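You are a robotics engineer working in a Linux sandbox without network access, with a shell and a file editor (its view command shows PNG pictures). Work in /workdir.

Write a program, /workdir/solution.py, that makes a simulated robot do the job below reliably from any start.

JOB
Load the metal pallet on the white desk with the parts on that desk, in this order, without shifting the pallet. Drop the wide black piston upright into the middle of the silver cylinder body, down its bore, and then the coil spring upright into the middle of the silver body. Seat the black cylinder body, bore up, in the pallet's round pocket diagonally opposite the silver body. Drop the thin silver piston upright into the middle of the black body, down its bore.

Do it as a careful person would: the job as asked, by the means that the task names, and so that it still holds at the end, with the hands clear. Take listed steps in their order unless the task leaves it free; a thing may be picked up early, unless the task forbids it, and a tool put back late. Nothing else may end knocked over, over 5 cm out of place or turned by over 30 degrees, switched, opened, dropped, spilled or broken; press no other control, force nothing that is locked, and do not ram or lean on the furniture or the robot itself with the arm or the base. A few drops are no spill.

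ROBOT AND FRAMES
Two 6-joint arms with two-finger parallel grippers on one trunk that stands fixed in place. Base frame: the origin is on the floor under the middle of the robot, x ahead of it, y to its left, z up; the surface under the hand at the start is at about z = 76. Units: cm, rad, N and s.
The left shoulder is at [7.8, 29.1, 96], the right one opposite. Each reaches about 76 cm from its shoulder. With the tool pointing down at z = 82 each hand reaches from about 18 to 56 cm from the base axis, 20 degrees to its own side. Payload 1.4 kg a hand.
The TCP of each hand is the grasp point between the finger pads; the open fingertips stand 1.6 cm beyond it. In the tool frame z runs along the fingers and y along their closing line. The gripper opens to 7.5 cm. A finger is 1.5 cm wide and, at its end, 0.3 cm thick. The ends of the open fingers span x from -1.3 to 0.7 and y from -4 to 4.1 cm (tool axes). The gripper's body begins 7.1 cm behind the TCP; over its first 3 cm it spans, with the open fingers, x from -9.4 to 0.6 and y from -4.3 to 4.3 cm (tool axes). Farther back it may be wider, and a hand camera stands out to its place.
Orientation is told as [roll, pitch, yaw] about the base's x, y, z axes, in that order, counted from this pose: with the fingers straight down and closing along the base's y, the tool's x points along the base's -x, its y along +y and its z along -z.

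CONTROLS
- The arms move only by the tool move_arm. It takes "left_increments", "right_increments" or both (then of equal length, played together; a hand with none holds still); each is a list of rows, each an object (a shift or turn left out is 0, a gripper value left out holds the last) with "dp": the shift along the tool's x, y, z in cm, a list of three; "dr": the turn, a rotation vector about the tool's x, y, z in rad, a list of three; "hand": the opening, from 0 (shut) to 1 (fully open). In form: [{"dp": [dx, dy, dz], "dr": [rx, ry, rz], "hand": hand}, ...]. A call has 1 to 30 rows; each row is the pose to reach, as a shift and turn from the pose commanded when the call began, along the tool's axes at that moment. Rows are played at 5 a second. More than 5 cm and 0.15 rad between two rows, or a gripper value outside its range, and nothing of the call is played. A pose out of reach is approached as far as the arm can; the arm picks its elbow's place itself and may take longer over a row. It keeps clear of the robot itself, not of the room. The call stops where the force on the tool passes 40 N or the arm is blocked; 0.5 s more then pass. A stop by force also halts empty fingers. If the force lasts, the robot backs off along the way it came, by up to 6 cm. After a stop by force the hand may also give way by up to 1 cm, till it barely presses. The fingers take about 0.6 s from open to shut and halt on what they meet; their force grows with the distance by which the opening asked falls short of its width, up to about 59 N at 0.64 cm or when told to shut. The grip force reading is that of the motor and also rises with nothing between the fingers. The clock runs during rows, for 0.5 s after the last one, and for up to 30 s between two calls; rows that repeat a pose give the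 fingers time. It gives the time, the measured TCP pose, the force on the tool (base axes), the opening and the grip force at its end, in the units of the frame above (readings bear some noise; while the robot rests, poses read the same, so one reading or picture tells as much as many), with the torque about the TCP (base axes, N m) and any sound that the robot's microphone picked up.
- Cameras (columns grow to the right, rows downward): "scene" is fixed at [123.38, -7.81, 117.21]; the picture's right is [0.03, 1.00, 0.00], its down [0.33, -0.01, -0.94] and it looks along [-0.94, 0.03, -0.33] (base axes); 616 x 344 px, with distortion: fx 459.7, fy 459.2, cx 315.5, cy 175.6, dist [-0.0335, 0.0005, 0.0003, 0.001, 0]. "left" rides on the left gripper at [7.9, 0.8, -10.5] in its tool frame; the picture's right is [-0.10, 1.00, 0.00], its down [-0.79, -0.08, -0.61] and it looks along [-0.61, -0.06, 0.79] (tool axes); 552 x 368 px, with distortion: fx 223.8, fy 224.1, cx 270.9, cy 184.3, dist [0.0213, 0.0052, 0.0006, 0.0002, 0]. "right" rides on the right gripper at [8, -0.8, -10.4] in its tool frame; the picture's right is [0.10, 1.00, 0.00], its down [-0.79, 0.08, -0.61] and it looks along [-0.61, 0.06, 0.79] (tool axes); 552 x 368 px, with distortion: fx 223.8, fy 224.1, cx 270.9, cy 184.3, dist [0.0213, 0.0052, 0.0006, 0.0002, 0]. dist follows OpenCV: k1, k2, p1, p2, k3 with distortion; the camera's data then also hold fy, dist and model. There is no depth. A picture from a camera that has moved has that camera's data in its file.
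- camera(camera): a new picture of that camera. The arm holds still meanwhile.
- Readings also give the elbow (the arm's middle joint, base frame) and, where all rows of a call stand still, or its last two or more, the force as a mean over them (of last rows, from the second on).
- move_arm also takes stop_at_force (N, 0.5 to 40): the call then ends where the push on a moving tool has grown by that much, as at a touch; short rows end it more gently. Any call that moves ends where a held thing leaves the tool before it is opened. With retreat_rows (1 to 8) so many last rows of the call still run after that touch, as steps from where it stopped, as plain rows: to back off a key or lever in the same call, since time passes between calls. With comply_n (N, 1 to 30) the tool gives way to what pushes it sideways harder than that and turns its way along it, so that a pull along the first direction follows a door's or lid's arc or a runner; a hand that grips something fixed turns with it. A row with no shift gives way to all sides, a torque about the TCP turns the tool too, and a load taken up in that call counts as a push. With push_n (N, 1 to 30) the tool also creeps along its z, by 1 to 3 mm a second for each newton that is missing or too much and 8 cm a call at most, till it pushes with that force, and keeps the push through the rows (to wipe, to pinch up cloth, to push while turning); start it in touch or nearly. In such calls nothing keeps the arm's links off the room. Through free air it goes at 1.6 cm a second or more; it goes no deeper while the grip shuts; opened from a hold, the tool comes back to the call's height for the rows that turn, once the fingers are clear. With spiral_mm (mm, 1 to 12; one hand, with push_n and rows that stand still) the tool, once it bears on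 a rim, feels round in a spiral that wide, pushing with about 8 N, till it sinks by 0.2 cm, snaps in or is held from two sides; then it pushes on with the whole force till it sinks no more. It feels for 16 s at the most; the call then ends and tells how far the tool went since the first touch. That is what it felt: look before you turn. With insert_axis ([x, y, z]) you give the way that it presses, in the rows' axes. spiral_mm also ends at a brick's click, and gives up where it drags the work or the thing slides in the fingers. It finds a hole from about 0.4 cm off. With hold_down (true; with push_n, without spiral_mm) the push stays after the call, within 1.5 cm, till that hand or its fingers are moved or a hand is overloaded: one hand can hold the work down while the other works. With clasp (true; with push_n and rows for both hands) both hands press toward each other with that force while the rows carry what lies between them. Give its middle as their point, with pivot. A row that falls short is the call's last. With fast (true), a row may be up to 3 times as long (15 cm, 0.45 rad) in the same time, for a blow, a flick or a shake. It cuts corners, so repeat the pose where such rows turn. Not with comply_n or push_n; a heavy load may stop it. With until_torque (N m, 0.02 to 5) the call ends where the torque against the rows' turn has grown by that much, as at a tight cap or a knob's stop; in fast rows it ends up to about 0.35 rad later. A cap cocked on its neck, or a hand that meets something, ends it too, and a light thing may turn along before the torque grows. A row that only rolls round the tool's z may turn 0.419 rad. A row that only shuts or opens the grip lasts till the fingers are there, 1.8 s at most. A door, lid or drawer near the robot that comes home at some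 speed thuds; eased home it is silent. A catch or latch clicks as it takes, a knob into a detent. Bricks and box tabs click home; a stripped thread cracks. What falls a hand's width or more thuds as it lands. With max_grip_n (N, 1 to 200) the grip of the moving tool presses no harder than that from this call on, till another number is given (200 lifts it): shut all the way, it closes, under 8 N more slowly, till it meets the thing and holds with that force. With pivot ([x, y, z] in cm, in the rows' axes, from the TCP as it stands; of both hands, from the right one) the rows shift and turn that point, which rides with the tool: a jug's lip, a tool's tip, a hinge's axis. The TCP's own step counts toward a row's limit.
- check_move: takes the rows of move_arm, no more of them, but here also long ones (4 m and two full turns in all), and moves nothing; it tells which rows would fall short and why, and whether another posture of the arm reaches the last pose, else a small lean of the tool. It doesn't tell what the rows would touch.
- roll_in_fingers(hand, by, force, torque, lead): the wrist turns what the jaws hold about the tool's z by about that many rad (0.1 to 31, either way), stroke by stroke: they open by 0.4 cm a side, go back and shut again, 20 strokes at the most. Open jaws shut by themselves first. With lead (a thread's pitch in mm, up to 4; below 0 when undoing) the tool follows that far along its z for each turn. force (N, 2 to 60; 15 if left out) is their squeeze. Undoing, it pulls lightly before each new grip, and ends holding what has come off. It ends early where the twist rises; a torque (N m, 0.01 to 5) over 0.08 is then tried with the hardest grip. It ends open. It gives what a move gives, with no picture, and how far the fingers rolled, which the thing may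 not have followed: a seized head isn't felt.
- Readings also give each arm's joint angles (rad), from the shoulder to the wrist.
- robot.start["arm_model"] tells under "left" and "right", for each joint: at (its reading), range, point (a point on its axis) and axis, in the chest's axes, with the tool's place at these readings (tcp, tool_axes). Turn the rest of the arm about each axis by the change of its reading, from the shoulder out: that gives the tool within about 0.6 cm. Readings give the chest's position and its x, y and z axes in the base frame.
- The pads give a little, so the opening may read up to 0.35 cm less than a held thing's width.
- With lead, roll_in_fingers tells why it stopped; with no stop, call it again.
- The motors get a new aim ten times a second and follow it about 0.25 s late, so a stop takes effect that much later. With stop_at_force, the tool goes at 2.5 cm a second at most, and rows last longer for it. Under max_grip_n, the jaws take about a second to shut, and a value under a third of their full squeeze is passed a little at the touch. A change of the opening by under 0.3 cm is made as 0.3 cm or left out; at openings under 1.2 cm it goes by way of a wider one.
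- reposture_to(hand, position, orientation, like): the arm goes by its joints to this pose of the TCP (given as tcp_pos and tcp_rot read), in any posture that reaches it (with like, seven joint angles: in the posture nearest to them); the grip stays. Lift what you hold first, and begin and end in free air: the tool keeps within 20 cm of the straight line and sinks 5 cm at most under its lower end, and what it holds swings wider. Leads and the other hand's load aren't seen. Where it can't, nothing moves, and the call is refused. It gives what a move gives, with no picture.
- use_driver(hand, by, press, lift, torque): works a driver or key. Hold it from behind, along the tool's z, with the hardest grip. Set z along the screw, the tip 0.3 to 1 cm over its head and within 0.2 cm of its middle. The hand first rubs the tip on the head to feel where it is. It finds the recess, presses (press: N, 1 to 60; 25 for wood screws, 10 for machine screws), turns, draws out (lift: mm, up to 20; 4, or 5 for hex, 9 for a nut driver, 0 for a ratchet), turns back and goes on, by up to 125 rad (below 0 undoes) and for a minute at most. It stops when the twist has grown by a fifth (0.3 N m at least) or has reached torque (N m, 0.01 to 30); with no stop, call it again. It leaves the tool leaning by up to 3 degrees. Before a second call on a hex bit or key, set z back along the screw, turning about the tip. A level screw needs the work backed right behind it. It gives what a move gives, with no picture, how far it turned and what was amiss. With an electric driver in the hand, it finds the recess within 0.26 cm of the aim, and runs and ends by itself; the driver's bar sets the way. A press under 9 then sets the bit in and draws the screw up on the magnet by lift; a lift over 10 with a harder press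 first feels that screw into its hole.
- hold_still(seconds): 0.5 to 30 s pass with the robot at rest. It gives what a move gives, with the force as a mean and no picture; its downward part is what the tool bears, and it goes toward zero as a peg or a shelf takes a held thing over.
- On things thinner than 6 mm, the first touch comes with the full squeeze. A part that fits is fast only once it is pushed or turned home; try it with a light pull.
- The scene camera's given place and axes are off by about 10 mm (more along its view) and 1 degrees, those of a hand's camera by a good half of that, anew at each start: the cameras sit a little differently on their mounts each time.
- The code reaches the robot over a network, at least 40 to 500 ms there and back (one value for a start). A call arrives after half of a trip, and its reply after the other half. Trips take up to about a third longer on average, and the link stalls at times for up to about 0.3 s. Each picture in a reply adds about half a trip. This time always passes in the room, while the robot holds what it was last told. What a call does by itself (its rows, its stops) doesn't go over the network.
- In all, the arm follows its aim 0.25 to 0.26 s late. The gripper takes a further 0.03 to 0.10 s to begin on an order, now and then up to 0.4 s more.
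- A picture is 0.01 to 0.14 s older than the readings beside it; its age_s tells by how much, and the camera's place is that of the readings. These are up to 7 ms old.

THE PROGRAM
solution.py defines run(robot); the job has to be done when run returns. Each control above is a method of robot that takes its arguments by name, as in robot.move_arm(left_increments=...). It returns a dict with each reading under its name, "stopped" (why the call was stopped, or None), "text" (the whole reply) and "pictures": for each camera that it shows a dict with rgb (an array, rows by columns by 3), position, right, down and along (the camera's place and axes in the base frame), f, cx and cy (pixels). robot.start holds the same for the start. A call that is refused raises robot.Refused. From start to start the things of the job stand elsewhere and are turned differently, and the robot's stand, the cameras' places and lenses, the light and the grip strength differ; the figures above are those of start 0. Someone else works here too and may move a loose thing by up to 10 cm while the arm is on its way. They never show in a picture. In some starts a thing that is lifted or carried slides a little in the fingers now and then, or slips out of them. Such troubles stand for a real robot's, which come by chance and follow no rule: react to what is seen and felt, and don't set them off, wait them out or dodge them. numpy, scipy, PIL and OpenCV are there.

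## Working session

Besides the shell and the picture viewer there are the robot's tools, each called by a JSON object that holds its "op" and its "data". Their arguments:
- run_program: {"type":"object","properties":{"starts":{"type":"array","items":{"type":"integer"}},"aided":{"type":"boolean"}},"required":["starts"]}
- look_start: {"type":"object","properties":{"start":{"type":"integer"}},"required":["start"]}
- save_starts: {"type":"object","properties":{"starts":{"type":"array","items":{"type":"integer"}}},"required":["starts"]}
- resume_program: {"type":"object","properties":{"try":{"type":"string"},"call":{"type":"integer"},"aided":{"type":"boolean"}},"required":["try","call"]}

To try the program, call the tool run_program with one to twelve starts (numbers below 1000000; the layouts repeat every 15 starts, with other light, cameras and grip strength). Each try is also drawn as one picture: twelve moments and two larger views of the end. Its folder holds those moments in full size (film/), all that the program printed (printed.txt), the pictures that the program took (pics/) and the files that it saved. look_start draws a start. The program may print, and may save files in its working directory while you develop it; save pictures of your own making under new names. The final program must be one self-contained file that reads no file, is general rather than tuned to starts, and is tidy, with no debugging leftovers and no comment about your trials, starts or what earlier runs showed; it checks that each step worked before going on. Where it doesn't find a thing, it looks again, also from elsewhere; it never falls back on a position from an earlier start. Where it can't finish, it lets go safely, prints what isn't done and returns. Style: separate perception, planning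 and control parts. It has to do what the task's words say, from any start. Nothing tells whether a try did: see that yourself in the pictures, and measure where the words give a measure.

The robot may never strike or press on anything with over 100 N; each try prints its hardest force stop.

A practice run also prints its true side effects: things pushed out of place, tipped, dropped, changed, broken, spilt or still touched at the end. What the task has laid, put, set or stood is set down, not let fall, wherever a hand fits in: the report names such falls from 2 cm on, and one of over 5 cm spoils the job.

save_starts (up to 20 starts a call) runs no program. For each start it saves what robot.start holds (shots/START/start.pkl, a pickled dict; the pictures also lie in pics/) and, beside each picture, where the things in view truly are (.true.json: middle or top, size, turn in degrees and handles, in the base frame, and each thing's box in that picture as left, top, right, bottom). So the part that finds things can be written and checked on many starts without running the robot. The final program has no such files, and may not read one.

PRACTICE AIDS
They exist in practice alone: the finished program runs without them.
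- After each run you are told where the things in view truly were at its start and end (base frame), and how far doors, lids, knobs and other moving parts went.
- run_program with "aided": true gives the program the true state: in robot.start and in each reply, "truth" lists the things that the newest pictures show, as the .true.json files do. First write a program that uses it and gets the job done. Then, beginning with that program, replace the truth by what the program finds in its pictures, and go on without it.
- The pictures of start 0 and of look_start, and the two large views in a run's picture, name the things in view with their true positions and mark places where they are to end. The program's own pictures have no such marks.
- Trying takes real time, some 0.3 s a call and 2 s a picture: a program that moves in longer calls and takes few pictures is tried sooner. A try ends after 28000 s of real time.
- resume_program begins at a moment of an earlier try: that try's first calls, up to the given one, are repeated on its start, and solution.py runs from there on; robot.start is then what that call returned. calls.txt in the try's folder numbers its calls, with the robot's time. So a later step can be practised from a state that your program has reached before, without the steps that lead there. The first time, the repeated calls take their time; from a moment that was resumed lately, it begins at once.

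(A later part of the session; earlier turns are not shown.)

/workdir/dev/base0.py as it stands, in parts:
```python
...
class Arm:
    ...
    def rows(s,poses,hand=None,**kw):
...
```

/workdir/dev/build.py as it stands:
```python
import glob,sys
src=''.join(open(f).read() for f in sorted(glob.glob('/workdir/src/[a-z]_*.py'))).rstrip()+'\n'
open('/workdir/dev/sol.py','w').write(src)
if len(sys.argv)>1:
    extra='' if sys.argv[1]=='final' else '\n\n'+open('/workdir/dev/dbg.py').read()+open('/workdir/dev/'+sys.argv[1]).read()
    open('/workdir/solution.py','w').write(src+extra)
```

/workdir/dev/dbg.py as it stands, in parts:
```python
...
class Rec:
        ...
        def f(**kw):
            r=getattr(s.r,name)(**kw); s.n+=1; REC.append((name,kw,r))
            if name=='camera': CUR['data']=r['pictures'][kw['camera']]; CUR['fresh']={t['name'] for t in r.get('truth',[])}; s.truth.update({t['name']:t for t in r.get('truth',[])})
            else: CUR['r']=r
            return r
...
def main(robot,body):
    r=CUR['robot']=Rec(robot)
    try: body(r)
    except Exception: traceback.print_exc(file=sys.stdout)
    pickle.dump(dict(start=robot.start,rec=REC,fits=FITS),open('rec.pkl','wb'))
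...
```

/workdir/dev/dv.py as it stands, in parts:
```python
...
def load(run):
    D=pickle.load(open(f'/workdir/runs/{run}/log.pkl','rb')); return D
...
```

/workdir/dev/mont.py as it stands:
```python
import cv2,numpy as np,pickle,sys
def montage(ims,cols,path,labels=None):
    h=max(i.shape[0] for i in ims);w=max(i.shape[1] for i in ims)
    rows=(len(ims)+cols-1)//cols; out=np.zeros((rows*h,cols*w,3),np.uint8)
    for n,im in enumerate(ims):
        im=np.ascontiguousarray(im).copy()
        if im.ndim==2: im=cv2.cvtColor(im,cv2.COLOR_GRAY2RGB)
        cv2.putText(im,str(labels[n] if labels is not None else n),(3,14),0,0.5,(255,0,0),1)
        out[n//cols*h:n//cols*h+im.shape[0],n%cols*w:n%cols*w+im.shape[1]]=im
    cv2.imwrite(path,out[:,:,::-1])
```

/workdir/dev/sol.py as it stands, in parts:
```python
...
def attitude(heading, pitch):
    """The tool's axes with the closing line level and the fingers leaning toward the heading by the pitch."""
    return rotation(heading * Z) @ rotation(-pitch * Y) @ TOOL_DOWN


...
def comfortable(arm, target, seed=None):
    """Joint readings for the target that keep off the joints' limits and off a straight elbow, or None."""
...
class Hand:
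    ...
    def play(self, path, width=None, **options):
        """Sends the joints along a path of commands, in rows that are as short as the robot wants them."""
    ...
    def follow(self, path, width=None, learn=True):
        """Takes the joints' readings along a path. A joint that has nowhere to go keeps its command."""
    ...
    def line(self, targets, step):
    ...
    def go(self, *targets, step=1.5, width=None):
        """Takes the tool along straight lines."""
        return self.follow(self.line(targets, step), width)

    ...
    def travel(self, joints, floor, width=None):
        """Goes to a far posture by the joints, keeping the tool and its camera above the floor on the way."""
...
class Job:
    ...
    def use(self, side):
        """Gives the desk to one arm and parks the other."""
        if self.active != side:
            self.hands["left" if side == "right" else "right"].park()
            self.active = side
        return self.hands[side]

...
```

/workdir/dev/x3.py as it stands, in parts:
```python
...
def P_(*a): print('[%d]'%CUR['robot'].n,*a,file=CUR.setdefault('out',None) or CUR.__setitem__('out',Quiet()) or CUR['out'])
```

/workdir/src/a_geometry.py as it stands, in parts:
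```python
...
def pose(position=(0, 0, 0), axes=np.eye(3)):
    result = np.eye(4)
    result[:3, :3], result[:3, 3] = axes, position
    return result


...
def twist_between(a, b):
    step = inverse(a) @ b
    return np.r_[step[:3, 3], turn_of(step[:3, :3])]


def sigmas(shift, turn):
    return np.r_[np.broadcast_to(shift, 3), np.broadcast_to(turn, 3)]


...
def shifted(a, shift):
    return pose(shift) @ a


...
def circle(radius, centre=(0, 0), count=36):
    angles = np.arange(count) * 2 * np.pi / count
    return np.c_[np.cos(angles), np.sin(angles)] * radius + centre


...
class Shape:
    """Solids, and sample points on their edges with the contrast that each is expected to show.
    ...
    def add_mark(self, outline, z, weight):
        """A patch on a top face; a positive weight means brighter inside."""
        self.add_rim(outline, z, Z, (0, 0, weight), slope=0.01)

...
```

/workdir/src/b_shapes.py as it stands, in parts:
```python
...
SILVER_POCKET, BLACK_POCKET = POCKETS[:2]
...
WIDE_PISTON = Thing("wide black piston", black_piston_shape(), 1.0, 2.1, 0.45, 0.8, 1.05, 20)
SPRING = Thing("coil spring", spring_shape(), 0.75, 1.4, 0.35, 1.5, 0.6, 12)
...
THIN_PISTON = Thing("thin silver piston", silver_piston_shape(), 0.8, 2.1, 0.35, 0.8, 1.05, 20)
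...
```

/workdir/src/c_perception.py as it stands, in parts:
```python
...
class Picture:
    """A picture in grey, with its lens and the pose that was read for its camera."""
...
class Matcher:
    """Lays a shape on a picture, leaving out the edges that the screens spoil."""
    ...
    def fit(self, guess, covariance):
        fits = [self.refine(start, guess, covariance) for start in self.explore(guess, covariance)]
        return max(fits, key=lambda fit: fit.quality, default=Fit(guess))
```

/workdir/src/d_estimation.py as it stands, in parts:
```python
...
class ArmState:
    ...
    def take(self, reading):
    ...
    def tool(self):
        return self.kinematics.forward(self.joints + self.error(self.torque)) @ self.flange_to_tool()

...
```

```bash
cd /workdir/dev; cat > x2.py <<'EOF'
def body(r):
    job=Job(r); hand=job.use('right'); a=hand.arm
    q=comfortable(a,pose([42,-18,88],attitude(0.1,0.6))); hand.travel(q,87)
    def rep(tag): P_(tag,'cmd-read mm',(hand.command[:3,3]-a.read_pose[:3,3])*10,'off',(hand.aim-a.joints)*1e3,'read',a.read_pose[:3,3])
    def updown():
        for s in (1,-1,1,-1):
            hand.bias[:]=0; hand.follow([a.joints+s*np.array([.05,-.05,-.05,-.05,.05,.05])],learn=False); rep('  wiggle')
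    rep('start'); updown()
    for k in range(2):
        try: hand.play(hand.line([shifted(hand.tool(),-14*Z)],1.0),stop_at_force=6)
        except Trouble as t: P_(t,CUR['r']['text'][:300])
        rep('stopped'); hand.play([hand.aim]*2); rep('null'); hand.go(shifted(hand.tool(),8*Z)); rep('up'); updown()
        R=CUR['r']; res=r.reposture_to(hand='right',position=R['right_tcp_pos'],orientation=R['right_tcp_rot'],like=R['right_joint angles']); P_(res['text'][:400],res['t']-R['t'])
        hand.command,hand.aim=a.read_pose,a.joints; a.take(res); rep('repostured'); updown()
def run(robot): main(robot,body)
EOF
python build.py x2.py
```

```text
(no output)
```

{"op": "run_program", "data": {"starts": [6], "aided": true}}

```text
start 6: the program ran to its end; ended at 57 s after 30 calls; force stops 0; side effects: none; picture: runs/013_start6/film.png
truly, at the start (base frame, cm): wide piston middle [47.7, -11.9, 77.0], turned 0.0 degrees; wide-bore cylinder body middle [67.6, -23.4, 80.7], turned 135.0 degrees; coil spring middle [49.5, -8.9, 76.7], turned 132.0 degrees; narrow-bore cylinder body middle [62.9, -5.4, 77.1], turned -28.0 degrees; pallet 04 front right pocket top [71.1, -10.6, 79.4], turned 135.0 degrees; thin piston middle [58.8, 3.7, 77.0], turned 60.0 degrees; laptop middle [41.2, -42.3, 77.2], turned -139.0 degrees; network plug middle [55.0, -27.3, 77.4], turned -139.0 degrees; enter key middle [37.1, -49.8, 78.5], slid to -0.0 (shut 0.0, open 0.2); laptop lid middle [52.9, -55.8, 91.0], turned to 112.0 degrees (shut 0.0, open 130.0); workpiece pallet middle [69.4, -17.0, 78.0], turned 135.0 degrees
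truly, at the end (base frame, cm): wide piston middle [47.7, -11.9, 77.0], turned 0.0 degrees; wide-bore cylinder body middle [67.6, -23.4, 80.7], turned 135.0 degrees; coil spring middle [49.5, -8.9, 76.7], turned 132.0 degrees; narrow-bore cylinder body middle [62.9, -5.4, 77.1], turned -28.0 degrees; pallet 04 front right pocket top [71.1, -10.6, 79.4], turned 135.0 degrees; thin piston middle [58.8, 3.7, 77.0], turned 60.0 degrees; network plug middle [55.0, -27.3, 77.4], turned -139.0 degrees; laptop middle [41.2, -42.3, 77.2], turned -139.0 degrees; workpiece pallet middle [69.4, -17.0, 78.0], turned 135.0 degrees; enter key middle [37.1, -49.8, 78.5], slid to -0.0 (shut 0.0, open 0.2); network cable middle [72.5, -6.7, 75.0]; laptop lid middle [52.9, -55.8, 91.0], turned to 112.0 degrees (shut 0.0, open 130.0); charging lead middle [63.9, -54.0, 76.4]
truly, parts that move: enter key slides from 0 (shut) to 2 (open) mm: -0 at the start, -0 to -0 on the way, -0 at the end; laptop lid turns from 0 (shut) to 130 (open) degrees: 112 at the start, 112 to 112 on the way, 112 at the end
ad mm [3.39 2.44 6.84] off [  5.45 -10.02  -5.15  -7.8    9.67   5.73] read [ 44.21 -15.7   88.71]
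[18]   wiggle cmd-read mm [-3.91 -0.87 -5.72] off [ 0.2  11.02  5.4   2.8  -3.72 -3.17] read [ 41.4  -18.39  84.47]
[19] the right arm was stopped: stopped in row 9 (right hand): the force on the tool changed by as much as was asked; the commanded pose now lies on the row's line, as far along as the tool got t: 40.6
left_tcp_pos: [37.03, 33.2, 100.31]
left_tcp_rot: [0.007, -0.14, 0.103]
left_contact_force: [1.1, -0.1, 0.3]
left_ft_torque: [0.0, 0.02, 0.0]
left_gripper_width: 7.49
left_grasp_force: 0.0
left_joint angles: [-0.099, 0.195, 0.0, 1.504, 1.302, 1.578, 0.002]
left_elbow: [13.09, 30.71, 121.91]

[19] stopped cmd-read mm [0. 0. 0.] off [0. 0. 0. 0. 0. 0.] read [ 41.61 -18.26  77.16]
[20] null cmd-read mm [-0.   0.1  0. ] off [ 0.29  0.09 -0.17  0.12  0.15  0.25] read [ 41.61 -18.27  77.16]
[21] up cmd-read mm [4.11 1.6  6.12] off [  1.37 -11.17  -5.24  -5.85   3.33   1.93] read [ 41.41 -18.34  85.24]
[22]   wiggle cmd-read mm [3.62 2.81 6.8 ] off [  7.04 -14.68   7.17 -27.64  11.84   5.46] read [ 44.08 -15.89  89.48]
[23]   wiggle cmd-read mm [-2.93 -0.59 -6.41] off [ -0.45  11.33  11.09 -10.28  -4.1   -1.25] read [ 41.23 -18.55  85.33]
[24]   wiggle cmd-read mm [4.99 2.72 6.65] off [  5.49  -9.1   -0.78 -22.7   11.26   4.29] read [ 43.79 -16.12  89.52]
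[25]   wiggle cmd-read mm [-0.85 -1.26 -5.22] off [-1.43 13.46  4.23 -8.03  1.56 -2.78] read [ 40.71 -18.68  85.32]
[26] t: 50.8
left_tcp_pos: [37.03, 33.2, 100.31]
left_tcp_rot: [0.007, -0.14, 0.103]
left_contact_force: [-0.2, -0.2, 0.2]
left_ft_torque: [0.0, 0.01, 0.01]
left_gripper_width: 7.49
left_grasp_force: 0.0
left_joint angles: [-0.099, 0.195, 0.0, 1.504, 1.302, 1.578, 0.002]
left_elbow: [13.09, 30.71, 121.91]
right_tcp_pos: [40.72, -18.64, 85.33]
right_tcp_rot: [-0.012, -0.518, 0.099]
right_contact_force:  0.8999999999999986
[26] repostured cmd-read mm [-0.1 -0.4 -0.1] off [-1.56 -0.78  1.51 -1.13 -1.73 -1.41] read [ 40.72 -18.64  85.33]
[27]   wiggle cmd-read mm [3.41 1.15 7.36] off [  1.87 -14.08  -2.61  -8.64   7.11   3.7 ] read [ 43.47 -16.08  89.36]
[28]   wiggle cmd-read mm [-2.28 -1.63 -4.6 ] off [-4.73 11.71  0.59  4.86 -6.77 -3.71] read [ 40.51 -18.6   85.16]
[29]   wiggle cmd-read mm [5.32 1.76 7.21] off [-0.83 -7.48 -9.95 -8.77  0.74 -0.95] read [ 43.09 -16.09  89.17]
[30]   wiggle cmd-read mm [-3.78 -3.03 -6.62] off [-4.49 12.9   7.57  1.   -2.77 -8.65] read [ 40.26 -18.48  85.22]
```

```bash
cd /workdir/dev; cat > t7.py <<'EOF'
from dv import *
def stem():
    s=Shape(0.1); s.add_mark(circle(0.36,count=20),2.05,1); return s
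def wire():
    s=Shape(0.12); s.add_mark(circle(0.79,count=24),1.35,1); s.add_mark(circle(0.6,count=24),1.35,-1); return s
def q(f,shape,xyz,sig,screens=()):
    m=Matcher(Picture(f['data']),shape,screens); fit=m.fit(f['post']@pose(xyz),np.diag(sig**2)); d=twist_between(f['post']@pose(xyz),fit.pose)
    return '%.2f'%fit.quality
for run in ['008_start5']+['009_start%d'%i for i in (0,1,2,3,4,6)]:
    D=pickle.load(open(f'../runs/{run}/rec.pkl','rb'))
    rel=[n+1 for n,(name,kw,r) in enumerate(D['rec']) if name=='move_arm' and any('hand' in rows[0] and 0.2<rows[0]['hand']<0.7 and len(rows)==3 for k,rows in kw.items() if 'incr' in k)]
    P=[f for f in D['fits'] if f['name']=='pallet']; V=[[f for f in P if f['n']>n][:2] for n in rel]
    s1=sigmas([.06,.06,.04],1e-3); s2=sigmas([.15,.15,.04],1e-3); sp=sigmas([.4,.4,.25],[.12,.12,1e-4])
    print(run,'stem1 none',[q(f,stem(),[*SILVER_POCKET,3.75],s1) for f in P[1:4]],'in',[q(f,stem(),[*SILVER_POCKET,3.75],s1) for f in V[0]+V[1]],'wire none',[q(f,wire(),[*SILVER_POCKET,4.15],s2) for f in V[0]],'in',[q(f,wire(),[*SILVER_POCKET,4.15],s2) for f in V[1]],
      'stem2 none',[q(f,stem(),[*BLACK_POCKET,3.7],s1) for f in V[2]],'in',[q(f,stem(),[*BLACK_POCKET,3.7],s1) for f in V[3]])
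    print('      perched',[[q(f,t.shape,[*c,z],sp) for f in v] for t,c,z,v in ((WIDE_PISTON,SILVER_POCKET,5.8,V[0]),(SPRING,SILVER_POCKET,5.8,V[1]),(THIN_PISTON,BLACK_POCKET,5.5,V[3]))])
EOF
python t7.py | tr -d "'"
```

```text
008_start5 stem1 none [0.16, 0.15, 0.27] in [0.69, 0.73, 0.56, 0.00] wire none [0.35, 0.42] in [0.39, 0.00] stem2 none [0.13, 0.54] in [0.96]
      perched [[0.57, 0.46], [0.47, 0.00], [0.46]]
009_start0 stem1 none [0.41, 0.07, 0.28] in [0.78, 0.76, 0.54, 0.38] wire none [0.37, 0.35] in [0.60, 0.39] stem2 none [0.12, 0.07] in [0.93, 0.97]
      perched [[0.56, 0.60], [0.63, 0.60], [0.48, 0.51]]
009_start1 stem1 none [0.02, 0.02, 0.26] in [0.96, 0.98, 0.78, 0.66] wire none [0.33, 0.40] in [0.55, 0.51] stem2 none [0.66, 0.00] in [0.91, 0.97]
      perched [[0.26, 0.67], [0.56, 0.69], [0.51, 0.46]]
009_start2 stem1 none [0.19, 0.38, 0.35] in [0.72, 0.88, 0.43, 0.37] wire none [0.33, 0.33] in [0.37, 0.27] stem2 none [0.64, 0.02] in [0.35, 0.31]
      perched [[0.39, 0.53], [0.61, 0.45], [0.61, 0.70]]
009_start3 stem1 none [0.13, 0.23, 0.20] in [0.55, 0.86, 0.48, 0.59] wire none [0.40, 0.39] in [0.37, 0.38] stem2 none [0.68, 0.04] in [0.92, 0.99]
      perched [[0.37, 0.61], [0.67, 0.57], [0.46, 0.52]]
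009_start4 stem1 none [0.13, 0.07, 0.18] in [0.79, 0.92, 0.33, 0.02] wire none [0.37, 0.44] in [0.16, 0.07] stem2 none [0.04, 0.00] in [0.83, 0.98]
      perched [[0.52, 0.52], [0.36, 0.42], [0.44, 0.62]]
009_start6 stem1 none [0.42, 0.07, 0.25] in [0.82, 0.95, 0.63, 0.96] wire none [0.35, 0.41] in [0.38, 0.42] stem2 none [0.70, 0.06] in [0.50, 0.34]
      perched [[0.44, 0.59], [0.39, 0.74], [0.64, 0.83]]
```

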